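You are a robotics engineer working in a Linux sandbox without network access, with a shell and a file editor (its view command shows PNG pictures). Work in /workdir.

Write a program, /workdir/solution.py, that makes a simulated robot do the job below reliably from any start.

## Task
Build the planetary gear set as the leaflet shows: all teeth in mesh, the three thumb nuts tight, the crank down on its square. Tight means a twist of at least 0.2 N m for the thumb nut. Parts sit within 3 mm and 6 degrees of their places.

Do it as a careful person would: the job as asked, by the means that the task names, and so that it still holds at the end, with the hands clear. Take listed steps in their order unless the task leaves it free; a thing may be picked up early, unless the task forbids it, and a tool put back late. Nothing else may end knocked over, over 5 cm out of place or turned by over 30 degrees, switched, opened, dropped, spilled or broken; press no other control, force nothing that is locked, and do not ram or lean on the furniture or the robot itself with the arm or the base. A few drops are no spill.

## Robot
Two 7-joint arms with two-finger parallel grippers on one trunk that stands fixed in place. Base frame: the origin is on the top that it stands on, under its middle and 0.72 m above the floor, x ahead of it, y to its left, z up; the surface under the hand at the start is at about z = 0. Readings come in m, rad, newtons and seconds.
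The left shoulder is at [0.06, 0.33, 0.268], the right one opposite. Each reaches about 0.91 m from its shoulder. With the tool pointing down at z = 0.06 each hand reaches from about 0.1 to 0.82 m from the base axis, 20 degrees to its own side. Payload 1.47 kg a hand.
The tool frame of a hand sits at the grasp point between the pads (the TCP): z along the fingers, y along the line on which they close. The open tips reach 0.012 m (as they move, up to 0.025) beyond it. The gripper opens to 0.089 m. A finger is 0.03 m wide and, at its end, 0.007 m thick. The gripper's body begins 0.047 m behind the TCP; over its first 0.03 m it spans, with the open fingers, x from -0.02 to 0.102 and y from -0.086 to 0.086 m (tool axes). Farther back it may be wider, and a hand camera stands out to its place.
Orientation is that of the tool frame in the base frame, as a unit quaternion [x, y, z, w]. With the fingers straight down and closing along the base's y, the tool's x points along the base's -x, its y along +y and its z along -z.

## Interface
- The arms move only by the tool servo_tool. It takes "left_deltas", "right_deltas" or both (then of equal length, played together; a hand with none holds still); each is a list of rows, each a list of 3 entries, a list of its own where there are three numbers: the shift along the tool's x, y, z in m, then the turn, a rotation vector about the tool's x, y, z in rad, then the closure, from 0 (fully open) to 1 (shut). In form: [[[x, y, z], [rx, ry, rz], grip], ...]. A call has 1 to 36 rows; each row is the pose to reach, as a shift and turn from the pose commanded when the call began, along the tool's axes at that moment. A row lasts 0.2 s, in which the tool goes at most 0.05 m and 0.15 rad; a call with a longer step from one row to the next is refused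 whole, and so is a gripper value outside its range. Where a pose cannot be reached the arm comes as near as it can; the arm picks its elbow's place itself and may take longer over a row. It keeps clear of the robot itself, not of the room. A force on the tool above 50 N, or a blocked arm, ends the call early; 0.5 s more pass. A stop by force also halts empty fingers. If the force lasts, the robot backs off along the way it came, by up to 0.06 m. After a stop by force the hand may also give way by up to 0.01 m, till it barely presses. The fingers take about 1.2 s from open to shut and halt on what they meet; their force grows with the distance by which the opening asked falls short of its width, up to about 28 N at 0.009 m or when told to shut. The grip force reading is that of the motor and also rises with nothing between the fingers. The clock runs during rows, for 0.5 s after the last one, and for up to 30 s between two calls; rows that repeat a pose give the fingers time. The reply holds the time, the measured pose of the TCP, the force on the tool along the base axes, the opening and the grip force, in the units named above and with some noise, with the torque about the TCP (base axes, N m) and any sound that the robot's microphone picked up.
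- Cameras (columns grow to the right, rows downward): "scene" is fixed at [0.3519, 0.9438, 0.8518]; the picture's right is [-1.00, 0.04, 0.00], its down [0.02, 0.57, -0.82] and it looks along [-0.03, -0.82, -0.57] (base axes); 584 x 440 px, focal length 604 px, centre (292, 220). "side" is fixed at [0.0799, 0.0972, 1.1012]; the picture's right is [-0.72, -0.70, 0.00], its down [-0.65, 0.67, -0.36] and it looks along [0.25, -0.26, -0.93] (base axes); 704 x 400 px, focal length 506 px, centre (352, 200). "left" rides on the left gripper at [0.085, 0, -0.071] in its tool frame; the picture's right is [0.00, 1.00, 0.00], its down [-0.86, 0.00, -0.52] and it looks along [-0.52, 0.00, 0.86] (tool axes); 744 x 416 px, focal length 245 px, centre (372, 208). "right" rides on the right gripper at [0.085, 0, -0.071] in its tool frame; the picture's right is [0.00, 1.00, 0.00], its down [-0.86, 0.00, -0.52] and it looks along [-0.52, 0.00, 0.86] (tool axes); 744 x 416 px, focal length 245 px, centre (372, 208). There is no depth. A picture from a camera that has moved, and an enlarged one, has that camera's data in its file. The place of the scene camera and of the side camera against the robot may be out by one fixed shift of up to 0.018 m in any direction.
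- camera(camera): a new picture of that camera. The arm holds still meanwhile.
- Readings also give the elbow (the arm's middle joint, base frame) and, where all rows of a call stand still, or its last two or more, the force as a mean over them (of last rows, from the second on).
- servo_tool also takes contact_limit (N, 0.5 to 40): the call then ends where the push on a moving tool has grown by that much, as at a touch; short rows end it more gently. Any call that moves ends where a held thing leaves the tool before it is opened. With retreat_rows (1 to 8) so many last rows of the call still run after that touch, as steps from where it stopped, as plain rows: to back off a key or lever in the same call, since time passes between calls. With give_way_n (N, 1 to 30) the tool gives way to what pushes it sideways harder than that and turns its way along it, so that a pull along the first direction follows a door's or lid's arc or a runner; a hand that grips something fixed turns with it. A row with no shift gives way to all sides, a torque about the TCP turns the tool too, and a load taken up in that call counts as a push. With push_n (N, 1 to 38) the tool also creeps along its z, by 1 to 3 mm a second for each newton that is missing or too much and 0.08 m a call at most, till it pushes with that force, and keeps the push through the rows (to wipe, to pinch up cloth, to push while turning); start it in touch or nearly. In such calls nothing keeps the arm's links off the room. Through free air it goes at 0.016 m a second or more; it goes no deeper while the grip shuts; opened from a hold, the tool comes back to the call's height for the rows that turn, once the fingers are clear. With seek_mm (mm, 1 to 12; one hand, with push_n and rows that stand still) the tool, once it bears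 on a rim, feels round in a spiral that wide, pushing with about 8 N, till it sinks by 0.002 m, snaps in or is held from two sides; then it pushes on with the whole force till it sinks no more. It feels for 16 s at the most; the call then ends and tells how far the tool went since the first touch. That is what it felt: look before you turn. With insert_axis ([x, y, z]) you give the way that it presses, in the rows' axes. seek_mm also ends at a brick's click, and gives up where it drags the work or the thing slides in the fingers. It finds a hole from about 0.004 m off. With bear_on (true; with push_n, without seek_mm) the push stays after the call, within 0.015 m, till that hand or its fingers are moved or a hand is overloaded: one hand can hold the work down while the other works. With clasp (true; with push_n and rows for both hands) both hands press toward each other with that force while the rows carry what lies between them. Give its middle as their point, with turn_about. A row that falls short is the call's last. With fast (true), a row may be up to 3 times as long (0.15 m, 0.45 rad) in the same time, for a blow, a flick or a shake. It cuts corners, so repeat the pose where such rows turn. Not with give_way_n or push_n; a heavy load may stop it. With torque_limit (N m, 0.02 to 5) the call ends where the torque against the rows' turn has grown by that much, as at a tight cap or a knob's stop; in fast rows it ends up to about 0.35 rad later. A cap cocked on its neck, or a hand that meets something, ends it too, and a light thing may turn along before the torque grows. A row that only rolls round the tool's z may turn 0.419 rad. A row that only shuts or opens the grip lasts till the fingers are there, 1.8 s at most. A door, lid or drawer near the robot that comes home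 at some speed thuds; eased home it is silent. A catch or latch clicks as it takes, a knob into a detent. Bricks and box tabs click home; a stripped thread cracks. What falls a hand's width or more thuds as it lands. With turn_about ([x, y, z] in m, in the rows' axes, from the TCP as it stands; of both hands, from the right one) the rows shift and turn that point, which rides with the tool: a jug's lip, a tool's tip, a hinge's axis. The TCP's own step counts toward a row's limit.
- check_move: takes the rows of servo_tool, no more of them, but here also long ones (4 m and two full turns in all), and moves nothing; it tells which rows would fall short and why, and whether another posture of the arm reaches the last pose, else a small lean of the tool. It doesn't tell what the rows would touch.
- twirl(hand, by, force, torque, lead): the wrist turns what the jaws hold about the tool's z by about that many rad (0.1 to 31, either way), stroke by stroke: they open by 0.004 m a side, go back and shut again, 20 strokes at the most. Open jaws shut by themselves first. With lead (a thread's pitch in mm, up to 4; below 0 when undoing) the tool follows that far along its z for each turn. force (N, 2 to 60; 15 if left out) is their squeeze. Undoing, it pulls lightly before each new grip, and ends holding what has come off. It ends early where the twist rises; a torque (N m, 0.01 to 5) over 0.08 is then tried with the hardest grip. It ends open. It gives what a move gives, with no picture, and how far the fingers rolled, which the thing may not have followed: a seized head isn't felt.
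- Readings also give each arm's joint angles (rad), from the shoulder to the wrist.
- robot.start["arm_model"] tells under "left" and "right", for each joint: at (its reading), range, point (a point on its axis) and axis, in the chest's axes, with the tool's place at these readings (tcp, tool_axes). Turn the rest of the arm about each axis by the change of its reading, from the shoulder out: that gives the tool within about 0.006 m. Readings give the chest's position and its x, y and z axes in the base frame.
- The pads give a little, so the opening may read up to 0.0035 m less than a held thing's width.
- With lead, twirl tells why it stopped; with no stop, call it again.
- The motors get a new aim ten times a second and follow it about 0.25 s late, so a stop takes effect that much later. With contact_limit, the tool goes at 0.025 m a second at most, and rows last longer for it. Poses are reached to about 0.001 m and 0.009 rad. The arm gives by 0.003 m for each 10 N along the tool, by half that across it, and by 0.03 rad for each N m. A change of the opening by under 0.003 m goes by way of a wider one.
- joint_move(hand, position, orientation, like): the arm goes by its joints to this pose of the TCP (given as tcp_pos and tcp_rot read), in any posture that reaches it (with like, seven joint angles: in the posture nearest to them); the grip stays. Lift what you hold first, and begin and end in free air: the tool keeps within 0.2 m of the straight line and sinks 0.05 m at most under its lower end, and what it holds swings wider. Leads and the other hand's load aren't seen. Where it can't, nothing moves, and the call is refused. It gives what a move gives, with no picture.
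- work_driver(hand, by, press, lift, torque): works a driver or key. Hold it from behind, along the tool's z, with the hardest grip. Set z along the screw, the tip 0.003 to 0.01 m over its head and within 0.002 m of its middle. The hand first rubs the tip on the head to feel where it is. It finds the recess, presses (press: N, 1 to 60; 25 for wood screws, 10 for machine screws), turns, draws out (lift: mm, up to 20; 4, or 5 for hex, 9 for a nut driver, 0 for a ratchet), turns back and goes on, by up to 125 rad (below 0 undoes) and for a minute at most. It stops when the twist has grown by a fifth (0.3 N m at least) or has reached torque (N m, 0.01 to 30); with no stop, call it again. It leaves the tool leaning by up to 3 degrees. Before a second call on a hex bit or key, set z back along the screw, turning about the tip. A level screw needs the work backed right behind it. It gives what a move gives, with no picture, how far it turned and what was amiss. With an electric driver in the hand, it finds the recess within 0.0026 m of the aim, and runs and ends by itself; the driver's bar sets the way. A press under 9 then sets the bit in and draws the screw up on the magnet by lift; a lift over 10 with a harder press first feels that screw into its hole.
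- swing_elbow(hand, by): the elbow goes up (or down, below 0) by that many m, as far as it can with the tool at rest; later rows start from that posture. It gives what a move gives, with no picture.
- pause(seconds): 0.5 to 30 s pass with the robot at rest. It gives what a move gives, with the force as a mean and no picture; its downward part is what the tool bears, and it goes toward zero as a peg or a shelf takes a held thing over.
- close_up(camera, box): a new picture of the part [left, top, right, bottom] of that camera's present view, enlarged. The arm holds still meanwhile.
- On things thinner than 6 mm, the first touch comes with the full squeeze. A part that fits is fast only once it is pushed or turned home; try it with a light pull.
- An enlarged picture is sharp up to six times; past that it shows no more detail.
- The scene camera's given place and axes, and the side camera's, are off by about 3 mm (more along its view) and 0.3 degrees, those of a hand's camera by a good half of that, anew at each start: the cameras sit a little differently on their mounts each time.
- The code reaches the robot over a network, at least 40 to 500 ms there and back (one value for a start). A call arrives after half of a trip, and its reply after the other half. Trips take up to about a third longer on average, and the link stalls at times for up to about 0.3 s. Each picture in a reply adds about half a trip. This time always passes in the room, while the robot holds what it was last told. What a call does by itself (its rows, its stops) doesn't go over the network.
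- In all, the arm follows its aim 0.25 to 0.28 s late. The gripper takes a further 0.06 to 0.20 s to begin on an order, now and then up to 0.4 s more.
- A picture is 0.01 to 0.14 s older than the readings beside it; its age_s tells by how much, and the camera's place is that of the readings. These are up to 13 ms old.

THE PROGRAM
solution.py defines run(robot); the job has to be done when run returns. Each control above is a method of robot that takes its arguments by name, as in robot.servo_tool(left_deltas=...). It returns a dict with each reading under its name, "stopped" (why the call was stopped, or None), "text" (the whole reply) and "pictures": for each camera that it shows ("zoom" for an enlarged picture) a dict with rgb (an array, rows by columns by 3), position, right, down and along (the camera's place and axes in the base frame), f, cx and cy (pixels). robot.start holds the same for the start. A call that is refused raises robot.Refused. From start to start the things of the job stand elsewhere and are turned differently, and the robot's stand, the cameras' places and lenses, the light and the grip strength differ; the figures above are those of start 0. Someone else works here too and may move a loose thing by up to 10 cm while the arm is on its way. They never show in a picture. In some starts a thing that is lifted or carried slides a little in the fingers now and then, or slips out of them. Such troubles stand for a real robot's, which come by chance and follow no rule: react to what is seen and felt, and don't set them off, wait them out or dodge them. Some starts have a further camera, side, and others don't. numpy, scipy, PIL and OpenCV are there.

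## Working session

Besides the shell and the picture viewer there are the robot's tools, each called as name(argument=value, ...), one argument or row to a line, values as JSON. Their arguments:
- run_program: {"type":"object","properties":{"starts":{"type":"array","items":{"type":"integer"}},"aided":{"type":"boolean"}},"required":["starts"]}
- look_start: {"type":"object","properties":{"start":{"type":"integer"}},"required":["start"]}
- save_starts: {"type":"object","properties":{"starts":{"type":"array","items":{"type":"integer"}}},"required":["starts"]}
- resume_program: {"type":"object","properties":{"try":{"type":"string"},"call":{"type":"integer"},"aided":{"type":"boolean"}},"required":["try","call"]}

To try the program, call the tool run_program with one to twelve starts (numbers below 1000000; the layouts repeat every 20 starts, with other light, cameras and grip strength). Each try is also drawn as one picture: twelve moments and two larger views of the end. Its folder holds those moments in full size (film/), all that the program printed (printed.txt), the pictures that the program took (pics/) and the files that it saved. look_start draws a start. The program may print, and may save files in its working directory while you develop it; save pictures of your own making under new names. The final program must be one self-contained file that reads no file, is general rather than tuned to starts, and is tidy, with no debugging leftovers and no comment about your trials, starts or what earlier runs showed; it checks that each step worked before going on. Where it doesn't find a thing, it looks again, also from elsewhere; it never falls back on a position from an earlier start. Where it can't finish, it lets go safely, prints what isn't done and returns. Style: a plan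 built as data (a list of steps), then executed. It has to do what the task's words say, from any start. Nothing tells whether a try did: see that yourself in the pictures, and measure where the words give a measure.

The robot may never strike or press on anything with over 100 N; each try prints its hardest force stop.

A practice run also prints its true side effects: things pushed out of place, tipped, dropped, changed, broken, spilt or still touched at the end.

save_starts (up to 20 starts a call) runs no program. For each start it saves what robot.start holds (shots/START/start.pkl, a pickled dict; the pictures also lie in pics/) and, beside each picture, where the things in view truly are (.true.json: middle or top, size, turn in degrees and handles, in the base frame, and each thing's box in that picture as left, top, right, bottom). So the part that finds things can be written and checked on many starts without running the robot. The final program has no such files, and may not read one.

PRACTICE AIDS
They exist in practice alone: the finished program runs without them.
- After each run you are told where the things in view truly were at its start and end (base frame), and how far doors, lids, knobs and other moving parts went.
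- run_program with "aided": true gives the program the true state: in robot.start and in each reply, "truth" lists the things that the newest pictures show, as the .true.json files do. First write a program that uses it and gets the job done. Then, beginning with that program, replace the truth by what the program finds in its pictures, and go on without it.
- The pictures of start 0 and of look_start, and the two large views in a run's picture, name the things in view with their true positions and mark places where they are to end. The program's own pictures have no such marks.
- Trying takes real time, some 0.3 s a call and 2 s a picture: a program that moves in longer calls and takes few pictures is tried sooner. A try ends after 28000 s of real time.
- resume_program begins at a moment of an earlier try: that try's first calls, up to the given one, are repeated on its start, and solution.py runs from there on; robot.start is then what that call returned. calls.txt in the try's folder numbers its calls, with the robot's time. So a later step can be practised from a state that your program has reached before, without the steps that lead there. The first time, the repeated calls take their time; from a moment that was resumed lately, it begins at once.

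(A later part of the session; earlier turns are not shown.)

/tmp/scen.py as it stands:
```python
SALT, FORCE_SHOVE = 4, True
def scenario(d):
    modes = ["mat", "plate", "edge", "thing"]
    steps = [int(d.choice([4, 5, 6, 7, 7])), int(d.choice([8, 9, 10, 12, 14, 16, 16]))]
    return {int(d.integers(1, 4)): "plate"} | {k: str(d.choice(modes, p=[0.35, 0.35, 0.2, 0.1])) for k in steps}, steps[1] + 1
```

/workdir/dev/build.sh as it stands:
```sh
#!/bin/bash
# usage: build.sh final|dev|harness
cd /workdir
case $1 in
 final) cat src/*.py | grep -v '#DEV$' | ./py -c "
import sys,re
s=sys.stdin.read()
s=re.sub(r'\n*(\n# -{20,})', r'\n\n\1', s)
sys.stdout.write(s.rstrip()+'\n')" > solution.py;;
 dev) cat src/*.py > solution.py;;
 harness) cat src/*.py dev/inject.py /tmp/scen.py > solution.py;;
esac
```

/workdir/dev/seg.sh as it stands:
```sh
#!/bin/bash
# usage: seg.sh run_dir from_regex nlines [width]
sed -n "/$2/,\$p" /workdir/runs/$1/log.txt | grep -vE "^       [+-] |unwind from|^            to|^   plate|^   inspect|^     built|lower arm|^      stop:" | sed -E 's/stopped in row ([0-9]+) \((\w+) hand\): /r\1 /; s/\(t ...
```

run_program(
  starts=[8,9,10,13,14,15,16,17],
  aided=true,
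)

```text
start 8: the program ran to its end; ended at 2053 s after 900 calls; force stops 0; side effects: none; picture: runs/023_start8/film.png
truly, at the start (base frame, m): flanged bush middle [0.181, 0.263, 0.018], turned 148.0 degrees; flanged bush middle [0.301, 0.241, 0.018], turned 67.0 degrees; flanged bush middle [0.237, 0.287, 0.018], turned -9.0 degrees; flanged bush middle [0.307, 0.351, 0.018], turned 13.0 degrees; sun gear middle [0.215, 0.089, 0.033], turned 55.0 degrees; planet gear middle [0.362, -0.235, 0.016], turned -113.0 degrees; planet gear middle [0.384, -0.142, 0.016], turned -83.0 degrees; planet gear middle [0.285, -0.13, 0.016], turned -74.0 degrees; ring gear middle [0.458, 0.266, 0.012], turned -86.0 degrees; gear bridge middle [0.509, -0.216, 0.008], turned -82.0 degrees; crank middle [0.422, -0.39, 0.025], turned -158.0 degrees; thumb nut middle [0.204, -0.065, 0.011], turned -150.0 degrees; thumb nut middle [0.14, 0.191, 0.011], turned 167.0 degrees; thumb nut middle [0.257, -0.022, 0.011], turned 94.0 degrees; gear set leaflet middle [0.665, 0.01, 0.133], turned -90.0 degrees; scrap tray middle [0.391, 0.485, 0.018], turned -90.0 degrees
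truly, at the end (base frame, m): flanged bush middle [0.382, -0.031, 0.028], turned 52.0 degrees; flanged bush middle [0.382, 0.051, 0.028], turned 7.0 degrees; flanged bush middle [0.406, 0.01, 0.028], turned -48.0 degrees; sun gear middle [0.406, 0.01, 0.046], turned -106.0 degrees; planet gear middle [0.382, -0.031, 0.029], turned -150.0 degrees; planet gear middle [0.454, 0.01, 0.029], turned -30.0 degrees; planet gear middle [0.382, 0.051, 0.029], turned -58.0 degrees; ring gear middle [0.405, 0.009, 0.022], turned -155.0 degrees; gear bridge middle [0.418, 0.009, 0.054], turned -90.0 degrees; crank middle [0.402, 0.011, 0.088], turned 165.0 degrees; thumb nut middle [0.382, 0.052, 0.063], turned -129.0 degrees; thumb nut middle [0.382, -0.032, 0.063], turned 113.0 degrees; thumb nut middle [0.454, 0.01, 0.063], turned 26.0 degrees; lower arm middle [0.311, -0.659, 0.067], turned -90.0 degrees; arm turret middle [0.186, -0.651, 0.028], turned -90.0 degrees; gear set leaflet middle [0.665, 0.01, 0.133], turned -90.0 degrees
bush on stud 2: the bush is no longer there
bush on stud 3: dropped
sun gear on the middle bush: dropped
thumb nut on stud 3: the arm fell short
crank down on the square: dropped
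The gear set is built.

start 9: the program ran to its end; ended at 4018 s after 1893 calls; force stops 1, the hardest at 50 N; side effects: none; picture: runs/023_start9/film.png
truly, at the start (base frame, m): flanged bush middle [0.281, 0.293, 0.018], turned -62.0 degrees; flanged bush middle [0.265, 0.017, 0.018], turned -93.0 degrees; flanged bush middle [0.169, 0.351, 0.018], turned 64.0 degrees; flanged bush middle [0.202, 0.205, 0.018], turned -3.0 degrees; sun gear middle [0.324, -0.114, 0.033], turned -26.0 degrees; planet gear middle [0.259, -0.261, 0.016], turned -90.0 degrees; planet gear middle [0.655, -0.244, 0.016], turned 39.0 degrees; planet gear middle [0.175, -0.036, 0.016], turned -57.0 degrees; ring gear middle [0.407, 0.27, 0.012], turned -88.0 degrees; gear bridge middle [0.481, -0.119, 0.008], turned -64.0 degrees; crank middle [0.389, -0.293, 0.025], turned -114.0 degrees; thumb nut middle [0.399, 0.401, 0.011], turned 161.0 degrees; thumb nut middle [0.534, 0.088, 0.011], turned 117.0 degrees; thumb nut middle [0.207, -0.119, 0.011], turned 141.0 degrees; gear set leaflet middle [0.67, 0.05, 0.133], turned -91.0 degrees
truly, at the end (base frame, m): flanged bush middle [0.453, 0.06, 0.028], turned -78.0 degrees; flanged bush middle [0.406, 0.06, 0.028], turned -57.0 degrees; flanged bush middle [0.382, 0.018, 0.028], turned -36.0 degrees; flanged bush middle [0.382, 0.102, 0.028], turned 38.0 degrees; sun gear middle [0.407, 0.06, 0.046], turned -30.0 degrees; planet gear middle [0.383, 0.102, 0.029], turned -75.0 degrees; planet gear middle [0.382, 0.018, 0.029], turned 161.0 degrees; planet gear middle [0.453, 0.06, 0.029], turned 16.0 degrees; ring gear middle [0.405, 0.061, 0.022], turned -110.0 degrees; gear bridge middle [0.395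, 0.035, 0.062], turned -40.0 degrees; crank middle [0.389, -0.293, 0.025], turned -114.0 degrees; thumb nut middle [0.399, 0.401, 0.011], turned 161.0 degrees; thumb nut middle [0.534, 0.088, 0.011], turned 117.0 degrees; thumb nut middle [0.207, -0.119, 0.011], turned 141.0 degrees; new module middle [0.266, 0.565, 0.016], turned -90.0 degrees; gear set leaflet middle [0.67, 0.05, 0.133], turned -91.0 degrees
bush on stud 2: dropped
bush on stud 2: no hand could get at the bush
bush on stud 2: stopped in row 4 (left hand): the force on the tool passed its limit at 50 N (the readings are from after the stop); the commanded pose is now the measured one
bush on stud 2: the jaws missed the bush
bush on stud 2: the jaws missed the bush
bush on stud 2: the jaws missed the bush
bush on stud 2: the jaws missed the bush
bush on stud 2: the jaws missed the bush
bush on stud 2: the jaws missed the bush
sun gear on the middle bush: dropped
bridge on the studs: dropped
bridge on the studs: no bridge was found
bridge on the studs: no bridge was found
bridge on the studs: no bridge was found
bridge on the studs: no bridge was found
bridge on the studs: the bridge is no longer there
bridge on the studs: no bridge was found
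bridge on the studs: no bridge was found
bridge on the studs: no bridge was found
bridge on the studs: no bridge was found
Stopped: 10 tries have failed. Not done: bridge on the studs.

start 10: the program ran to its end; ended at 1407 s after 682 calls; force stops 0; side effects: none; picture: runs/023_start10/film.png
truly, at the start (base frame, m): flanged bush middle [0.215, 0.394, 0.018], turned 90.0 degrees; flanged bush middle [0.424, 0.08, 0.018], turned 152.0 degrees; flanged bush middle [0.076, 0.026, 0.018], turned -13.0 degrees; flanged bush middle [0.151, 0.155, 0.018], turned -96.0 degrees; sun gear middle [0.079, -0.088, 0.033], turned -124.0 degrees; planet gear middle [0.094, -0.183, 0.016], turned 2.0 degrees; planet gear middle [0.256, -0.277, 0.016], turned -90.0 degrees; planet gear middle [0.48, -0.345, 0.016], turned -171.0 degrees; ring gear middle [0.314, 0.236, 0.012], turned -83.0 degrees; gear bridge middle [0.411, -0.169, 0.008], turned -60.0 degrees; crank middle [0.292, -0.189, 0.025], turned 46.0 degrees; thumb nut middle [0.198, -0.102, 0.011], turned -52.0 degrees; thumb nut middle [0.188, -0.196, 0.011], turned 117.0 degrees; thumb nut middle [0.413, -0.057, 0.011], turned -175.0 degrees; gear set leaflet middle [0.565, 0.01, 0.133], turned -90.0 degrees
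truly, at the end (base frame, m): flanged bush middle [0.282, -0.031, 0.028], turned 67.0 degrees; flanged bush middle [0.354, 0.01, 0.028], turned 127.0 degrees; flanged bush middle [0.282, 0.052, 0.028], turned -83.0 degrees; sun gear middle [0.306, 0.01, 0.046], turned -89.0 degrees; planet gear middle [0.354, 0.01, 0.029], turned -19.0 degrees; planet gear middle [0.282, 0.051, 0.029], turned -75.0 degrees; planet gear middle [0.282, -0.032, 0.029], turned 75.0 degrees; ring gear middle [0.306, 0.009, 0.022], turned -100.0 degrees; gear bridge middle [0.299, 0.021, 0.054], turned 30.0 degrees; crank middle [0.33, -0.214, 0.013], turned 44.0 degrees; thumb nut middle [0.198, -0.102, 0.011], turned -52.0 degrees; thumb nut middle [0.192, -0.197, 0.011], turned 119.0 degrees; thumb nut middle [0.413, -0.057, 0.011], turned -175.0 degrees; gear set leaflet middle [0.565, 0.01, 0.133], turned -90.0 degrees
bush on stud 3: dropped
planet gear 3 in mesh: dropped
bridge on the studs: dropped
bridge on the studs: the bridge is no longer there
The gear set is built.

start 13: the program ran to its end; ended at 1840 s after 767 calls; force stops 0; side effects: none; picture: runs/023_start13/film.png
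truly, at the start (base frame, m): flanged bush middle [0.261, 0.074, 0.018], turned -177.0 degrees; flanged bush middle [0.273, -0.04, 0.018], turned -24.0 degrees; flanged bush middle [0.303, 0.302, 0.018], turned 126.0 degrees; flanged bush middle [0.524, -0.043, 0.018], turned 110.0 degrees; sun gear middle [0.165, -0.034, 0.033], turned -40.0 degrees; planet gear middle [0.344, -0.449, 0.016], turned -156.0 degrees; planet gear middle [0.264, -0.359, 0.016], turned -178.0 degrees; planet gear middle [0.416, -0.23, 0.016], turned 143.0 degrees; ring gear middle [0.426, 0.179, 0.012], turned -88.0 degrees; gear bridge middle [0.189, -0.171, 0.008], turned 49.0 degrees; crank middle [0.559, -0.377, 0.025], turned 43.0 degrees; thumb nut middle [0.119, 0.23, 0.011], turned 152.0 degrees; thumb nut middle [0.057, 0.069, 0.011], turned -59.0 degrees; thumb nut middle [0.249, 0.123, 0.011], turned -83.0 degrees
truly, at the end (base frame, m): flanged bush middle [0.382, 0.002, 0.028], turned -112.0 degrees; flanged bush middle [0.454, -0.04, 0.028], turned -22.0 degrees; flanged bush middle [0.382, -0.082, 0.028], turned 96.0 degrees; flanged bush middle [0.406, -0.039, 0.028], turned -122.0 degrees; sun gear middle [0.407, -0.04, 0.046], turned -72.0 degrees; planet gear middle [0.382, 0.001, 0.029], turned 0.0 degrees; planet gear middle [0.383, -0.082, 0.029], turned 177.0 degrees; planet gear middle [0.454, -0.04, 0.029], turned 118.0 degrees; ring gear middle [0.406, -0.04, 0.022], turned -115.0 degrees; gear bridge middle [0.401, -0.03, 0.054], turned 30.0 degrees; crank middle [0.41, -0.038, 0.088], turned 19.0 degrees; thumb nut middle [0.382, -0.081, 0.063], turned 84.0 degrees; thumb nut middle [0.382, 0.002, 0.063], turned -66.0 degrees; thumb nut middle [0.454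, -0.04, 0.063], turned -75.0 degrees; lower arm middle [0.311, -0.709, 0.067], turned -90.0 degrees; arm turret middle [0.186, -0.701, 0.028], turned -90.0 degrees
bush on stud 2: dropped
planet gear 3 in mesh: dropped
thumb nut 3 tight: the thumb nut did not come tight on its seat
crank down on the square: dropped
The gear set is built.

start 14: the program ran to its end; ended at 697 s after 376 calls; force stops 0; side effects: none; picture: runs/023_start14/film.png
truly, at the start (base frame, m): flanged bush middle [0.212, 0.206, 0.018], turned 161.0 degrees; flanged bush middle [0.476, 0.14, 0.018], turned -94.0 degrees; flanged bush middle [0.222, 0.085, 0.018], turned -169.0 degrees; flanged bush middle [0.118, 0.194, 0.018], turned 5.0 degrees; sun gear middle [0.336, -0.165, 0.033], turned -176.0 degrees; planet gear middle [0.25, -0.141, 0.016], turned 127.0 degrees; planet gear middle [0.08, -0.179, 0.016], turned -105.0 degrees; planet gear middle [0.253, -0.251, 0.016], turned -38.0 degrees; ring gear middle [0.404, 0.27, 0.012], turned 97.0 degrees; gear bridge middle [0.461, -0.169, 0.008], turned -60.0 degrees; crank middle [0.545, -0.286, 0.025], turned -16.0 degrees; thumb nut middle [0.187, 0.314, 0.011], turned -110.0 degrees; thumb nut middle [0.121, 0.106, 0.011], turned 1.0 degrees; thumb nut middle [0.179, -0.097, 0.011], turned -18.0 degrees; gear set leaflet middle [0.615, 0.01, 0.133], turned -90.0 degrees; scrap tray middle [0.341, 0.485, 0.018], turned -90.0 degrees
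truly, at the end (base frame, m): flanged bush middle [0.212, 0.206, 0.018], turned 161.0 degrees; flanged bush middle [0.356, 0.01, 0.028], turned -138.0 degrees; flanged bush middle [0.427, 0.218, 0.018], turned 81.0 degrees; flanged bush middle [0.118, 0.194, 0.018], turned 5.0 degrees; sun gear middle [0.336, -0.165, 0.033], turned -176.0 degrees; planet gear middle [0.25, -0.141, 0.016], turned 127.0 degrees; planet gear middle [0.08, -0.179, 0.016], turned -105.0 degrees; planet gear middle [0.253, -0.251, 0.016], turned -38.0 degrees; ring gear middle [0.405, 0.269, 0.012], turned 96.0 degrees; gear bridge middle [0.461, -0.169, 0.008], turned -60.0 degrees; crank middle [0.545, -0.286, 0.025], turned -16.0 degrees; thumb nut middle [0.187, 0.314, 0.011], turned -110.0 degrees; thumb nut middle [0.121, 0.106, 0.011], turned 1.0 degrees; thumb nut middle [0.179, -0.097, 0.011], turned -18.0 degrees; lower arm middle [0.261, -0.659, 0.067], turned -90.0 degrees; arm turret middle [0.136, -0.651, 0.028], turned -90.0 degrees
bush on the middle pin: stopped in row 2 (left hand): the held thing left the tool; the commanded pose is now the measured one
bush on the middle pin: stopped in row 7 (left hand): the held thing left the tool; the commanded pose is now the measured one
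bush on stud 1: dropped
bush on stud 1: there is no room to set the bush down
bush on stud 1: there is no room to set the bush down
bush on stud 1: there is no room to set the bush down
bush on stud 1: there is no room to set the bush down
bush on stud 1: there is no room to set the bush down
bush on stud 1: there is no room to set the bush down
bush on stud 1: there is no room to set the bush down
bush on stud 1: there is no room to set the bush down
bush on stud 1: there is no room to set the bush down
Stopped: 10 tries have failed. Not done: bush on stud 1, bush on stud 2, bush on stud 3, sun gear on the middle bush, planet gear 1 in mesh, planet gear 2 in mesh, planet gear 3 in mesh, ring gear in mesh, bridge on the studs, thumb nut on stud 1, thumb nut 1 tight, thumb nut on stud 2, thumb nut 2 tight, thumb nut on stud 3.

start 15: the program ran to its end; ended at 1163 s after 667 calls; force stops 0; side effects: none; picture: runs/023_start15/film.png
truly, at the start (base frame, m): flanged bush middle [0.162, 0.248, 0.018], turned -69.0 degrees; flanged bush middle [0.179, -0.056, 0.018], turned 110.0 degrees; flanged bush middle [0.485, 0.079, 0.018], turned -20.0 degrees; flanged bush middle [0.332, 0.373, 0.018], turned 94.0 degrees; sun gear middle [0.253, -0.373, 0.033], turned 158.0 degrees; planet gear middle [0.255, -0.161, 0.016], turned 176.0 degrees; planet gear middle [0.194, -0.251, 0.016], turned 74.0 degrees; planet gear middle [0.373, -0.314, 0.016], turned 78.0 degrees; ring gear middle [0.336, 0.241, 0.012], turned -93.0 degrees; gear bridge middle [0.461, -0.169, 0.008], turned -60.0 degrees; crank middle [0.524, -0.319, 0.025], turned 63.0 degrees; thumb nut middle [0.11, -0.056, 0.011], turned -105.0 degrees; thumb nut middle [0.351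, -0.163, 0.011], turned 146.0 degrees; thumb nut middle [0.197, 0.044, 0.011], turned -157.0 degrees; gear set leaflet middle [0.615, 0.01, 0.133], turned -90.0 degrees
truly, at the end (base frame, m): flanged bush middle [0.332, -0.032, 0.028], turned -109.0 degrees; flanged bush middle [0.332, 0.051, 0.028], turned 142.0 degrees; flanged bush middle [0.404, 0.011, 0.028], turned -52.0 degrees; flanged bush middle [0.356, 0.011, 0.028], turned 21.0 degrees; sun gear middle [0.357, 0.011, 0.046], turned -137.0 degrees; planet gear middle [0.333, 0.051, 0.029], turned -118.0 degrees; planet gear middle [0.332, -0.032, 0.029], turned 29.0 degrees; planet gear middle [0.404, 0.011, 0.029], turned 90.0 degrees; ring gear middle [0.356, 0.011, 0.022], turned -45.0 degrees; gear bridge middle [0.461, -0.169, 0.008], turned -60.0 degrees; crank middle [0.524, -0.319, 0.025], turned 63.0 degrees; thumb nut middle [0.11, -0.056, 0.011], turned -105.0 degrees; thumb nut middle [0.34, -0.183, 0.011], turned 173.0 degrees; thumb nut middle [0.197, 0.044, 0.011], turned -157.0 degrees; lower arm middle [0.261, -0.659, 0.067], turned -90.0 degrees; arm turret middle [0.136, -0.651, 0.028], turned -90.0 degrees
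bush on stud 1: dropped
planet gear 3 in mesh: dropped
ring gear in mesh: dropped
ring gear in mesh: no hand could get at the ring gear
ring gear in mesh: no hand could get at the ring gear
The gear set is built.

start 16: the program ran to its end; ended at 1656 s after 705 calls; force stops 0; side effects: none; picture: runs/023_start16/film.png
truly, at the start (base frame, m): flanged bush middle [0.271, 0.272, 0.018], turned -13.0 degrees; flanged bush middle [0.25, 0.189, 0.018], turned -21.0 degrees; flanged bush middle [0.262, 0.081, 0.018], turned 91.0 degrees; flanged bush middle [0.265, 0.133, 0.018], turned -132.0 degrees; sun gear middle [0.226, -0.243, 0.033], turned -131.0 degrees; planet gear middle [0.252, -0.405, 0.016], turned 21.0 degrees; planet gear middle [0.15, -0.106, 0.016], turned -133.0 degrees; planet gear middle [0.515, -0.389, 0.016], turned -6.0 degrees; ring gear middle [0.449, 0.187, 0.012], turned -89.0 degrees; gear bridge middle [0.439, -0.245, 0.008], turned 70.0 degrees; crank middle [0.357, -0.416, 0.025], turned 73.0 degrees; thumb nut middle [0.229, -0.065, 0.011], turned 24.0 degrees; thumb nut middle [0.174, -0.027, 0.011], turned -47.0 degrees; thumb nut middle [0.523, 0.03, 0.011], turned 90.0 degrees; gear set leaflet middle [0.661, -0.019, 0.133], turned -91.0 degrees
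truly, at the end (base frame, m): flanged bush middle [0.382, -0.082, 0.028], turned -44.0 degrees; flanged bush middle [0.382, 0.002, 0.028], turned -126.0 degrees; flanged bush middle [0.406, -0.04, 0.028], turned 39.0 degrees; flanged bush middle [0.454, -0.04, 0.028], turned -99.0 degrees; sun gear middle [0.407, -0.04, 0.046], turned -108.0 degrees; planet gear middle [0.382, 0.002, 0.029], turned 1.0 degrees; planet gear middle [0.454, -0.04, 0.029], turned -59.0 degrees; planet gear middle [0.382, -0.081, 0.029], turned 62.0 degrees; ring gear middle [0.407, -0.039, 0.022], turned -95.0 degrees; gear bridge middle [0.401, -0.05, 0.054], turned 150.0 degrees; crank middle [0.411, -0.042, 0.088], turned -18.0 degrees; thumb nut middle [0.382, 0.002, 0.063], turned 46.0 degrees; thumb nut middle [0.382, -0.081, 0.063], turned -100.0 degrees; thumb nut middle [0.454, -0.04, 0.063], turned 39.0 degrees; lower arm middle [0.311, -0.709, 0.067], turned -90.0 degrees; arm turret middle [0.186, -0.701, 0.028], turned -90.0 degrees
bush on stud 2: dropped
bush on stud 2: no hand could get at the bush
planet gear 2 in mesh: stopped in row 1 (right hand): the held thing left the tool; the commanded pose is now the measured one
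crank down on the square: dropped
The gear set is built.

start 17: the program ran to its end; ended at 2375 s after 1003 calls; force stops 0; side effects: none; picture: runs/023_start17/film.png
truly, at the start (base frame, m): flanged bush middle [0.107, -0.076, 0.018], turned 14.0 degrees; flanged bush middle [0.12, 0.024, 0.018], turned -7.0 degrees; flanged bush middle [0.197, -0.11, 0.018], turned 80.0 degrees; flanged bush middle [0.121, 0.227, 0.018], turned -49.0 degrees; sun gear middle [0.195, -0.263, 0.033], turned -155.0 degrees; planet gear middle [0.239, -0.464, 0.016], turned 134.0 degrees; planet gear middle [0.257, -0.355, 0.016], turned -7.0 degrees; planet gear middle [0.333, -0.486, 0.016], turned -169.0 degrees; ring gear middle [0.446, 0.11, 0.012], turned -105.0 degrees; gear bridge middle [0.5, -0.33, 0.008], turned -65.0 degrees; crank middle [0.479, -0.463, 0.025], turned 150.0 degrees; thumb nut middle [0.511, -0.033, 0.011], turned -60.0 degrees; thumb nut middle [0.281, 0.0, 0.011], turned -174.0 degrees; thumb nut middle [0.18, 0.026, 0.011], turned -33.0 degrees; gear set leaflet middle [0.665, -0.14, 0.133], turned -90.0 degrees; scrap tray middle [0.391, 0.335, 0.018], turned -90.0 degrees
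truly, at the end (base frame, m): flanged bush middle [0.382, -0.099, 0.028], turned 40.0 degrees; flanged bush middle [0.454, -0.14, 0.028], turned -41.0 degrees; flanged bush middle [0.406, -0.14, 0.028], turned 74.0 degrees; flanged bush middle [0.382, -0.182, 0.028], turned -64.0 degrees; sun gear middle [0.406, -0.14, 0.046], turned -135.0 degrees; planet gear middle [0.454, -0.14, 0.029], turned 179.0 degrees; planet gear middle [0.382, -0.182, 0.029], turned 60.0 degrees; planet gear middle [0.382, -0.099, 0.029], turned -60.0 degrees; ring gear middle [0.405, -0.141, 0.022], turned -115.0 degrees; gear bridge middle [0.417, -0.14, 0.054], turned -90.0 degrees; crank middle [0.479, -0.463, 0.025], turned 150.0 degrees; thumb nut middle [0.382, -0.181, 0.069], turned -30.0 degrees; thumb nut middle [0.454, -0.14, 0.063], turned 127.0 degrees; thumb nut middle [0.382, -0.098, 0.063], turned -28.0 degrees; lower arm middle [0.311, -0.809, 0.067], turned -90.0 degrees; arm turret middle [0.186, -0.801, 0.028], turned -90.0 degrees
bush on stud 1: dropped
bush on stud 1: no hand could get at the bush
bush on stud 1: no hand could get at the bush
planet gear 2 in mesh: dropped
planet gear 2 in mesh: stopped in row 4 (left hand): the force on the tool changed by as much as was asked; the commanded pose now lies on the row's line, as far along as the tool got
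planet gear 2 in mesh: the planet gear can't be made out
thumb nut on stud 3: dropped
thumb nut on stud 3: the arm fell short
The gear set is built.
```

```bash
cd /workdir; cp -r src keep/src_023; grep -c LEANT runs/023_start*/log.txt; dev/seg.sh 023_start14 "STEP bush on stud 1" 45 170
```

```text
runs/023_start10/log.txt:0
runs/023_start13/log.txt:0
runs/023_start14/log.txt:0
runs/023_start15/log.txt:0
runs/023_start16/log.txt:0
runs/023_start17/log.txt:0
runs/023_start8/log.txt:0
runs/023_start9/log.txt:0
STEP bush on stud 1 455.9
 approach left [223.2 85.7 35.3 0. 0. 165.] 0.1 13.9 18 [0]
 seen [224.1 86.0 0. 0. 0. 0.] 0.7 [(([224., 86., 0., 0.]), (0.33))]
 close [224.8 85.9 0. 0. 0. 0.0] [0.6 -0.1 0.0] 0.9 271
 gripped [0.2 -0.3 0.7 0.1 -0.2 -0.0] 12.8 [0.5, -0.6, 0.7] 22.8
DROPPED plate bush [416.0 10.5] 0.0
TROUBLE dropped 479.4 [417. 12.3 131. 0.2 -0.5 150.0] 0.2
 stock ['bush']
 located bush [463.6 24.4 11.1 48.1 84.0 92.8] 96.8 0.8 656 2.986
 stock []
 TRUTH flanged bush [478. 15. 9.] 98 58.0
 approach left [478.2 16.0 30.8 -9.9 -17.4 150.1] 9.3 13.9 18 [0]
 seen [463.6 24.2 11.1 49.6 83.1 91.8] 0.8 [(([464., 24., 51., 84.]), (0.42))]
 close [463.6 24.0 11.1 48.1 84.0 92.8] [0.1 0.1 18.3] 0.8 250
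 gripped [-0.2 -0.3 0.8 -0.2 0.4 -0.0] 13.3 [0.3, -0.8, 2.8] 23.3
 in hand [-0.1 -0.3 -0.0] [-0.1 -1.0 -0.4] 0.8 94
 set down [226.5 85.1 12.3 84.7 -50.0 2.0] [217.7 70.8 32.4 -17.1 10.1 59.9] 0.6 13.3
 approach left [211.0 58.6 31.4 29.7 -17.1 60.] 2.9 13.9 18 [1]
 seen [226.6 86.7 11.5 84.8 -49.0 -120.0] 0.7 [(([227., 87., 85., -49.]), (0.4))]
 close [225.8 86. 11.5 84.7 -49.1 -120.1] [-0.8 -0.7 -1.0] 0.9 278
 gripped [0.3 -0.2 0.3 0.2 0.2 -0.3] 12.7 [0.3, 0.4, 0.1] 23.1
 in hand [0.0 -0.3 -0.6] [-0.2 -0.4 0.3] 0.9 132
TROUBLE there is no room to set the bush down 645.8 [196. 36.2 70.8 29.6 -16.9 59.5] 12.7
 in hand [-0.4 -0.2 -0.3] [-0.2 0.2 -0.1] 0.9 137
TROUBLE there is no room to set the bush down 655.6 [423.2 218. 200.6 -0.1 -0.3 162.9] 12.7
 in hand [-0.5 -0.1 0.8] [-0.1 -0.0 0.3] 0.9 137
TROUBLE there is no room to set the bush down 658.0 [422.6 217.4 199.9 0.2 0.3 162.7] 12.7
 in hand [0.1 0.1 0.2] [0.1 0.0 -0.4] 0.9 137
TROUBLE there is no room to set the bush down 660.7 [422.6 217.8 200.2 -0.1 -0.2 162.8] 12.7
 in hand [0.1 0.0 0.0] [0.0 0.0 0.0] 0.9 135
TROUBLE there is no room to set the bush down 662.9 [423.9 218. 200.3 -0.1 -0.2 162.7] 12.7
 in hand [-0.1 0.1 -0.2] [0.0 -0.3 -0.8] 0.9 137
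TROUBLE there is no room to set the bush down 664.8 [422.8 217.9 200.2 0.2 0.3 162.7] 12.7
 in hand [0.1 -0.0 0.0] [0.0 0.3 0.7] 0.9 137
TROUBLE there is no room to set the bush down 667.4 [423. 216.8 199.7 -0.1 -0.2 162.8] 12.7
 in hand [0.0 0.1 0.0] [0.0 -0.1 -0.7] 0.9 137
TROUBLE there is no room to set the bush down 669.6 [422.9 218.2 199.6 -0.1 -0.2 162.8] 12.7
 in hand [-0.0 -0.0 0.2] [-0.0 -0.1 0.1] 0.9 137
TROUBLE there is no room to set the bush down 671.6 [423.1 218. 200.6 0.2 0.3 162.7] 12.7
 in hand [0.1 -0.2 -0.5] [-0.1 0.3 0.9] 0.9 138
 in hand [-0.1 0.2 0.1] [0.2 -0.1 -0.3] 0.9 137
 in hand [-0.0 0. -0.0] [0.0 -0.0 0.0] 0.9 138
```

```bash
cd /workdir && dev/seg.sh 023_start9 "STEP bush on stud 2" 75 170
```

```text
STEP bush on stud 2 144.7
calibrate right [0.8 -1.2 -2.4 1.0 2.1 -0.0 -0.1 -0.1 0.1] 0.8 1472
 approach right [202.2 203.4 35.3 0. 0. -105.] 0.1 13.9 18 [0]
 seen [202.7 205.4 -0. 0. 0. -0.] 0.7 [(([203., 205., 0., 0.]), (0.42))]
 close [202.9 205.7 -0. 0. 0. 0.0] [0.1 0.3 0.2] 0.9 272
 gripped [0.0 -0.0 -0.2 0.0 0.0 0.3] 13.6 [0.9, 0.1, 1.7] 27.9
DROPPED plate bush [409.8 43.5] 0.5
TROUBLE dropped 193.8 [410.2 36.6 129.5 25.5 -12.5 -115.8] 0.1
 stock ['bush']
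 located bush [391.8 38.2 21.5 98.1 6.6 124.4] 98.4 0.6 596 1.83
 stock []
 TRUTH flanged bush [392. 20. 19.] 97 13.0
 shoved [423.9 38.4 38.4 0. 0. -150.] [402.3 25.9 38.4 0. 0. -150.] [411.5 31.3 37.8 0.2 -0.1 -149.9]
TROUBLE no hand could get at the bush 292.3 [412.6 29.4 128.6 0.0 -0.3 -149.8] 0.0
 stock ['bush']
 located bush [387.3 34.7 21.2 89.4 39.4 107.1] 97.7 0.6 637 2.182
 stock []
 TRUTH flanged bush [393. 18. 19.] 98 32.0
 approach left [399.7 6.6 41.2 31.4 13.8 113.7] 4.6 13.9 18 [1]
 seen [385.8 35.1 21.2 89.5 39.4 107.0] 0.6 []
 close [387.1 33.7 21.2 89.7 38.8 106.7] [1.2 -1.4 -6.1] 0.9 228
 gripped [0.8 5.2 -0.1 -0.0 -0.1 -0.] 17.4 [-7.0, -1.2, 2.6] 27.8
TROUBLE r4 the force on the tool passed its limit at 50 N [392.7 -8.5 52.9 31.6 14.2 112.9] 0.0
 stock ['bush']
 located bush [395.7 35.8 21.5 95.7 -15.5 -158.4] 97.0 0.7 651 1.705
 stock []
 TRUTH flanged bush [392. 18. 19.] 98 -7.0
 approach left [390.8 5.5 41.6 33.9 -5.5 80.7] 4.6 13.9 18 [1]
 seen [394.7 34.6 21.5 95.7 -15.7 -158.5] 0.5 [(([252., 560., -94., -28.]), (0.59)), (([250., 553., 0., 0.]), (0.36)), (([156., 388., 92., 34.]), (0.22)), (([316., -94., 
 close [394.9 33.2 21.5 95.8 -15.3 -158.3] [0.3 -1.4 3.7] 0.8 224
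 gripped [-0.3 4.0 0.1 0.4 -0.4 0.0] 18.0 [-6.2, 2.3, 2.4] 28.2
TROUBLE the jaws missed the bush 546.8 [386. 3.2 41.6 34.4 -5. 81.0] 18.0
 stock ['bush']
 located bush [397.1 35.9 21.5 94.5 -26.0 -27.9] 98.0 0.6 575 1.981
 stock []
 TRUTH flanged bush [392. 18. 19.] 98 -12.0
 approach right [388.5 4.5 40.7 41.4 -11.4 -105.4] 6.1 13.9 18 [1]
 seen [396.8 35.7 21.5 95.0 -24.0 -26.7] 0.7 [(([331., -100., 19., 96.]), (0.14))]
 close [397.0 35.4 21.5 94.8 -24.8 -27.1] [0.1 -0.2 -8.1] 0.9 183
 gripped [0.4 -3.7 -0.2 -0.5 -0.0 0.1] 18.3 [-7.4, -0.3, 3.6] 28.2
TROUBLE the jaws missed the bush 686.7 [385.2 4.7 40.3 41.6 -10.2 -104.3] 18.3
 stock ['bush']
 located bush [398. 35.5 21.4 95.1 -29.8 -97.0] 99.7 0.6 623 2.034
 stock []
 TRUTH flanged bush [392. 18. 19.] 99 -13.0
 approach left [387.8 3.1 38.4 49.2 -15.4 -107.4] 7.2 13.9 18 [1]
 seen [397.3 36. 21.4 95.3 -29.2 -96.7] 0.5 [(([340., -99., 0., 0.]), (0.19))]
 close [397.8 35.1 21.4 95.4 -29.1 -96.6] [0.4 -0.8 0.7] 0.9 186
 gripped [0.6 -4.0 0.4 -0.3 0.2 -0.1] 18.4 [-6.3, 3.5, 3.1] 27.8
TROUBLE the jaws missed the bush 804.6 [383.8 3.2 38.2 49.6 -14.7 -107.] 18.4
 stock ['bush']
 located bush [397.9 35.8 21.8 94.4 -30.9 23.9] 99.3 0.6 630 1.987
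 stock []
 TRUTH flanged bush [392. 18. 19.] 99 -14.0
 approach left [389.8 11.0 40.4 19.0 -6.2 71.8] 8.0 13.9 18 [1]
 seen [397.1 35.6 21.8 94.7 -30.0 24.5] 0.6 []
 close [397.7 34.8 21.8 94.5 -30.7 24.1] [0.4 -0.7 -7.1] 0.8 211
 gripped [0.0 3.7 -0.3 -0.0 -0.3 -0.4] 18.7 [-7.0, 2.5, 3.8] 27.5
TROUBLE the jaws missed the bush 932.2 [386.2 11.3 40.2 19.3 -6.3 71.4] 18.7
 stock ['bush']
 located bush [398.2 35.8 21.5 94.4 -32.4 -47.9] 99.8 0.7 583 2.148
 stock []
 TRUTH flanged bush [392. 19. 19.] 99 -15.0
 approach right [389.7 11.2 39.9 18.9 -6.5 71.0] 7.6 13.9 18 [1]
 seen [397.7 35.7 21.5 94.5 -32.2 -47.7] 0.6 []
 close [398.1 35.6 21.5 94.5 -32.1 -47.7] [0.3 -0.1 0.9] 0.9 207
 gripped [0.9 3.4 0.0 0.3 0.1 0.3] 18.5 [-4.0, -1.0, 1.9] 27.5
TROUBLE the jaws missed the bush 1064.6 [386.7 12.9 40.3 18.9 -6.0 71.5] 18.5
 stock ['bush']
 located bush [398.6 36.9 21.6 94.5 -32.0 -159.5] 99.8 0.6 616 2.092
 stock ['bush']
 stock ['bush']
 located bush [398.6 36.8 21.5 93.5 -32.2 -15.6] 98.9 0.7 668 1.828
 stock []
 TRUTH flanged bush [392. 20. 19.] 99 -14.0
```

```bash
cd /workdir && dev/seg.sh 023_start9 "STEP bush on stud 2" 100 170 | tail -25; grep -n "check:" runs/023_start14/log.txt | head -5 | cut -c1-250; grep -n "the force on the tool passed" runs/023_start9/log.txt | cut -c1-330; sed -n '/STEP bush on stud 1/,$p' runs/023_start14/log.txt | grep -E "^       [+-] " | head -16; ls runs/023_start14/pics | tail -30 | tr '\n' ' '
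```

```text
 approach right [387.9 6. 40.2 40.6 -14.0 -109.0] 7.9 13.9 18 [1]
 seen [397.6 37.1 21.5 94.8 -28.3 -13.2] 0.7 [(([336., -99., 0., 0.]), (0.19))]
 close [398.5 36.9 21.5 94.0 -30.8 -14.7] [0.4 -0.0 -26.6] 0.9 184
 gripped [0.3 -3.8 0.2 -0.0 -0.0 0.4] 18.5 [-5.2, 0.1, 2.4] 27.9
TROUBLE the jaws missed the bush 1260.1 [384.6 6.7 40.2 40.8 -13.3 -107.7] 18.5
 stock ['bush']
 located bush [398.7 36.8 21.5 93.5 -32.7 -5.6] 99.1 0.6 576 1.972
 stock []
 TRUTH flanged bush [392. 20. 19.] 99 -15.0
 approach left [397.8 34.2 39.4 0. -0. 70.7] 8.9 22 18 [2]
 seen [397.9 36.8 21.5 94.5 -30. -3.9] 0.7 []
 close [398.3 36.7 21.5 94.1 -30.9 -4.5] [0.2 -0.0 -10.4] 0.8 204
 gripped [0.1 0.0 1.0 0.0 0.0 -0.0] 22.6 [-0.3, -0.9, 0.1] 27.5
 in hand [0.4 -0.7 -0.2] [-0.0 -1.5 -0.3] 0.9 228
 set down [217.9 94.8 10.7 84.8 48.8 43.8] [218.3 92.6 30. -2.5 -1.6 120.2] -0.8 22.5
 approach left [233.2 68.2 31.4 29.7 17.1 120.] 3.1 13.9 18 [1]
 seen [217.7 92.7 11.5 84.0 50.4 -59.0] 0.6 [(([218., 93., 84., 51.]), (0.32))]
 close [218.4 91.4 11.5 83.7 50.9 -58.6] [0.7 -1.2 6.1] 0.9 276
 gripped [0.2 0.4 0.4 0.3 -0.0 0.2] 13.3 [0.3, 0.7, -0.1] 27.9
 in hand [0.4 -0.6 -1.2] [-0.4 0.4 1.1] 0.8 135
 set down [265.2 -58.3 2.2 2.4 1.8 -59.0] [253. -38. 32.3 -52.1 -29.8 119.8] 1.7 13.3
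 approach left [265.8 -59.1 35.3 0. 0. 120.] 0.1 13.9 18 [0]
 seen [265.4 -57.5 0. 0. 0. 0.] 0.6 [(([265., -58., 0., 0.]), (0.35))]
 close [265.8 -57.9 0. 0. 0. 0.0] [0.3 -0.4 0.3] 0.9 271
 gripped [0.0 0.1 -0.3 0.1 0.2 0.2] 12.9 [0.1, -0.8, 0.3] 28.0
131:      stop: stopped in row 4 (left hand): the force on the tool passed its limit at 50 N (the readings are from after the stop); the commanded pose is now the measured one [392.7   -8.5   52.9   31.61  14.24 112.99] [1.0, -3.6, -1.1] 0.0
132:TROUBLE stopped in row 4 (left hand): the force on the tool passed its limit at 50 N (the readings are from after the stop); the commanded pose is now the measured one 413.5 [392.7   -8.5   52.9   31.61  14.24 112.99] 0.0
       + thumb nut [180.23 -94.41  -0.     0.     0.    -0.  ] 0.884
       + thumb nut [187.56 314.16  -0.     0.     0.    -0.  ] 0.878
       + thumb nut [122.04 108.51  -0.     0.     0.     0.  ] 0.814
       + bridge [ 452.96 -173.18    0.      0.      0.     29.88] 0.797
       + bush [211.65 204.96  -0.     0.     0.     0.  ] 0.695
       + planet gear [  80.99 -179.84   -0.      0.      0.     15.64] 0.666
       + planet gear [ 254.86 -248.41   -0.      0.      0.     20.99] 0.662
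       + bush [118. 194.   0.   0.   0.  -0.] 0.658
       + crank [ 542.06 -282.93   -0.      0.      0.    -15.41] 0.658
       + planet gear [ 251.73 -138.58   -0.      0.      0.      7.05] 0.633
       + ring gear [405.18 271.05   0.     0.     0.     6.83] 0.62
       + sun gear [ 337.85 -162.7    -0.      0.      0.     31.24] 0.564
       + bush [475.41  22.48   0.     0.     0.     0.  ] 0.251
       - thumb nut [ 636.75 -459.51   -0.      0.      0.     -0.  ] 0.239
       - sun gear [209.71 515.63   0.     0.     0.    30.03] 0.203
       + bush [463.61  24.48  11.12  48.16  84.03  92.86] 0.914
355_zoom.json 355_zoom.png 368_left.json 368_left.png 371_zoom.json 371_zoom.png 376_zoom.json 376_zoom.png 380_zoom.json 380_zoom.png 384_zoom.json 384_zoom.png 387_zoom.json 387_zoom.png 390_zoom.json 390_zoom.png 393_zoom.json 393_zoom.png 396_zoom.json 396_zoom.png 399_zoom.json 399_zoom.png 402_zoom.json 402_zoom.png 405_zoom.json 405_zoom.png 408_zoom.json 408_zoom.png 411_zoom.json 411_zoom.png 
```

```bash
cd /workdir && cat dev/t_land.py; ls dev; for r in runs/018_* runs/02[123]_*; do awk '/^   approach/ {w=$(NF-2)} /^   gripped/ {s=$0; sub(/^[^]]*\] /,"",s); split(s,a," "); print w, int((a[1]-w)*2+100.5)/2-50}' $r/log.txt; done | sort -k1,1n -k2,2n | uniq -c | awk '{printf "%s:%s(%s) ", $2,$3,$1}'
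```

```text
from t_hunt import *
run='017_start1'; b=builder(); be=b.bench
M={'left':np.array([-0.34,-1.16,-1.96,-0.02,0.5,1.13])/1000,'right':np.array([0.48,1.26,-0.91,0.44,0.41,-0.23])/1000}
be.plate=pose([0.40584,-0.14,0]); be.leaflets=[pose([0.526,0.491,0]),pose([0.5557,-0.112,0],yaw=-0.05)]
be.built=[Thing(s.kind,s.place()) for s in PLAN[:6]]
be.views=[view(run,n,M[n[4:]]) for n in '522_right 525_right 528_right 535_left 539_left'.split()]
found=[t for v in be.views for t in be.spot(b.active,v,PARTS)]
be.take_stock(list(filter(be.on_the_mat,found))); keep=[t for t in be.loose if not (t.kind is PLANET and t.middle[1]>-0.2)]
rng=np.random.default_rng(0)
for kind,ri in ((BUSH,1),(PLANET,1),(PLANET,3),(CRANK,4),(CRANK,6),(NUT,3),(SUN,1),(RING,0),(BRIDGE,0)):
  for hand in b.hands.values():
    th=Thing(kind,shifted(list(kind.rests(True))[ri][0],[0.27,0.06,0])); msg=[]
    for n in range(4):
        be.loose=keep+[th]; t=time.time(); ch=None
        for grips,leans in (ways_to_grip(th) if n or th.upright or kind is CRANK else [(kind.grips,(0.0,))]):
            ch=b.choices(hand,th,grips,leans)
            if ch: break
        if not ch: msg.append('nograsp'); break
        c,hand.grip,g=ch[0]; hand.load=Thing(kind,inverse(g)@th.place); be.loose=keep
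        hand.reply=dict(hand.reply); hand.reply[hand.name+'_opening']=hand.grip.shut; t1=time.time()
        L=b.landings(hand)
        if not L: msg.append('noland'); break
        p=L[0]@hand.load.place; msg.append((round(np.degrees(tilt_of(g))),(p[:2,3]*1000).round().tolist(),round(np.degrees(tilt_of(p))),round(t1-t,1),round(time.time()-t1,1)))
        if tilt_of(p)<0.3: break
        rest=min((r for R in kind.rests(True) for r in R),key=lambda r:length(r[:3,2]-p[:3,2])+0.01*length(r[:3,0]-p[:3,0]))
        th=Thing(kind,shifted(rest,(Thing(kind,p).middle-Thing(kind,rest).middle)*[1,1,0]))
    hand.load=None
    print(kind.name,ri,hand.name,msg,flush=True)
base.py
build.sh
c1.py
c2.py
c3.py
c4.py
c5.py
c6.py
e1.py
e2.py
e3.py
e4.py
e5.py
e6.py
ed.py
g1.py
g2.pkl
g2.py
g3.pkl
g3.py
geo.py
geo2.py
inhand.py
inject.py
lg.sh
mont.py
ortho.py
scen022.py
seg.sh
stats.py
t1.py
t2.py
t_cal.py
t_choice.py
t_crank.py
t_ext.py
t_hunt.py
t_inhand.py
t_land.py
t_land2.py
t_leaf.py
t_loc.py
t_m.py
t_mc.py
t_mc2.py
t_mc3.py
t_mc4.py
t_plate.py
t_spot.py
tru.py
vis.py
13.6:0(5) 13.6:0.5(2) 13.9:-1.5(15) 13.9:-1(61) 13.9:-0.5(58) 13.9:0(104) 13.9:0.5(20) 13.9:3.5(1) 13.9:4(1) 13.9:4.5(4) 13.9:5(1) 18:-0.5(2) 18:0(21) 18:0.5(2) 18:1.5(1) 21.8:-0.5(9) 21.8:0(18) 21.8:0.5(3) 22:-0.5(1) 22:0(6) 22:0.5(3) 22:1(1) 25:0(8) 25:0.5(31) 25:1(25) 25:1.5(1) 26.8:-0.5(1) 26.8:0(22) 26.8:0.5(1) 27.6:-1(33) 27.6:-0.5(21) 27.6:0(16) 27.6:0.5(21) 36:0(1) 38:-1.5(5) 38:-1(3) 38:-0.5(2) 38:0(16) 38:0.5(1) 54.5:-1(1) 54.5:0(3) 54.5:0.5(1) 
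```

```bash
cd /workdir && dev/build.sh dev; sed -n 1,25p dev/t_hunt.py | cut -c1-200; cat dev/base.py | head -30; grep -E "^calibrate|^   stock" runs/023_start14/log.txt | cut -c1-200 | tail -5; ls runs/023_start14/pics | grep png | tr '\n' ' ' | cut -c1-1500 | tail -c 600
```

```text
from vis import *
import time
G=load_src(); globals().update({k:v for k,v in G.items() if not k.startswith('__')})
def pic(path):
    d=json.load(open(path+'.json')); d['rgb']=cv2.imread(path+'.png')[...,::-1].copy(); return d
def view(run,name,mount=None):
    v=View(pic(f'/workdir/runs/{run}/pics/{name}'),mount); v.blocks=[(finger_shape(0.089),v.stated@inverse(CAMERA))]; return v
class R:
    class Refused(Exception): pass
def builder():
    r=R(); r.start=pickle.load(open('/workdir/shots/0/start.pkl','rb')); return Builder(r)
if __name__=='__main__':
    run='015_start116'; b=builder(); be=b.bench
    M={'left':np.array([-0.33,0.05,0.,1.42,2.43,1.86])/1000,'right':np.array([-0.17,-0.18,2.26,0.87,-0.35,0.09])/1000}
    be.plate=pose([0.4056,-0.0401,0],yaw=-0.001); be.disturbed=True
    for built,names,zooms,zh in (([PLAN[0]],'103_right 107_right 110_right 118_left 122_left','086_zoom 089_zoom 093_zoom','left'),
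                              (PLAN[:3],'428_right 431_right 434_right 442_left 445_left','418_zoom 421_zoom 424_zoom','right')):
        be.built=[Thing(s.kind,s.place()) for s in built]; be.loose=[]
        be.views=[view(run,n,M[n[4:]]) for n in names.split()]
        be.leaflets=find_leaflets(be.views); hand=b.hands[zh]; t=time.time()
        found=[t for v in be.views for t in be.spot(hand,v,PARTS)]
        be.take_stock(list(filter(be.on_the_mat,found))); print('spot',time.time()-t,[k.name for k in be.lacking()]); t=time.time()
        for g in distinct(be.hunt(hand,be.views,BUSH),0.06)[:4]: print(six(g.place),g.merit)
        print('hunt',time.time()-t); t=time.time()
        vs=[view(run,n,M[zh]) for n in zooms.split()]
import numpy as np, cv2, pickle, time
from scipy.spatial.transform import Rotation as Rot
np.set_printoptions(precision=4, suppress=True, linewidth=160)
DOWN=np.array([[-1.,0,0],[0,1,0],[0,0,-1]])
def Rz(a): return Rot.from_rotvec([0,0,a]).as_matrix()
def Ry(a): return Rot.from_rotvec([0,a,0]).as_matrix()
def Rx(a): return Rot.from_rotvec([a,0,0]).as_matrix()
class Arm:
    def __init__(s,robot,name):
        s.r=robot; s.n=name; s.grip=0.; s.last=robot.start; s.sync()
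    def meas(s): return np.array(s.last[s.n+'_tcp_pos']), Rot.from_quat(s.last[s.n+'_tcp_rot']).as_matrix()
    def sync(s): s.p,s.R=s.meas()
    def rows(s,p,R,grip,step=0.045,rstep=0.14):
        d=s.R.T@(np.array(p)-s.p); w=Rot.from_matrix(s.R.T@R).as_rotvec()
        n=int(max(1,np.ceil(np.linalg.norm(d)/step),np.ceil(np.linalg.norm(w)/rstep)))
        return [[(d*k/n).tolist(),(w*k/n).tolist(),grip] for k in range(1,n+1)]
    def move(s,p,R=None,grip=None,step=0.045,rstep=0.14,hold=0,**kw):
        R=s.R if R is None else R
        s.grip=s.grip if grip is None else grip
        rows=s.rows(p,R,s.grip,step,rstep); rows+= [rows[-1]]*hold
        t=time.time()
        s.last=s.r.servo_tool(**{s.n+'_deltas':rows},**kw)
        s.p,s.R=np.array(p,float),R
        mp,mR=s.meas()
        print(s.n,'to',s.p,'err',(mp-s.p)*1000,np.degrees(Rot.from_matrix(mR@R.T).as_rotvec()),'F',s.last[s.n+'_force'],'open',s.last[s.n+'_opening'],'stop',s.last['stopped'],'t',s.last['clock'],'q',s.last[s.n+'_joint angles'])
        if s.last['stopped'] or np.linalg.norm(mp-s.p)>0.006: s.sync()
        return s.last
CAM=np.array([0.0855,0,-0.070]); CAX=np.array([[0,1,0],[-0.8554,0,-0.518],[-0.518,0,0.8554]])
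def shot(robot,arm,pt,rad,tag):
    p,R=arm.meas(); c=p+R@CAM; A=CAX@R.T; d=A@(np.array(pt)-c); u=372+245.2*d[0]/d[2]; v=208+245.2*d[1]/d[2]
   stock [356.83  10.4    0.     0.     0.     0.17] [520.76  10.35   0.     0.     0.    -0.06] [479.7  638.39   0.     0.     0.     0.41] []
   stock [356.83  10.4    0.     0.     0.     0.17] [520.76  10.35   0.     0.     0.    -0.06] [479.7  638.39   0.     0.     0.     0.41] ['bush']
   stock [356.83  10.4    0.     0.     0.     0.17] [520.76  10.35   0.     0.     0.    -0.06] [479.7  638.39   0.     0.     0.     0.41] []
   stock [356.83  10.4    0.     0.     0.     0.17] [520.76  10.35   0.     0.     0.    -0.06] [479.7  638.39   0.     0.     0.     0.41] ['bush']
   stock [356.83  10.4    0.     0.     0.     0.17] [520.76  10.35   0.     0.     0.    -0.06] [479.7  638.39   0.     0.     0.     0.41] []
6_zoom.png 190_left.png 193_zoom.png 198_zoom.png 212_left.png 215_zoom.png 219_zoom.png 233_left.png 236_zoom.png 241_zoom.png 254_left.png 257_zoom.png 266_zoom.png 267_left.png 275_zoom.png 279_left.png 282_zoom.png 299_zoom.png 302_zoom.png 305_zoom.png 316_right.png 319_right.png 322_right.png 329_left.png 332_left.png 336_zoom.png 339_zoom.png 342_zoom.png 343_left.png 346_left.png 349_zoom.png 355_zoom.png 368_left.png 371_zoom.png 376_zoom.png 380_zoom.png 384_zoom.png 387_zoom.png 390_zoom.png 393_zoom.png 396_zoom.png 399_zoom.png 402_zoom.png 405_zoom.png 408_zoom.png 411_zoom.png 
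```

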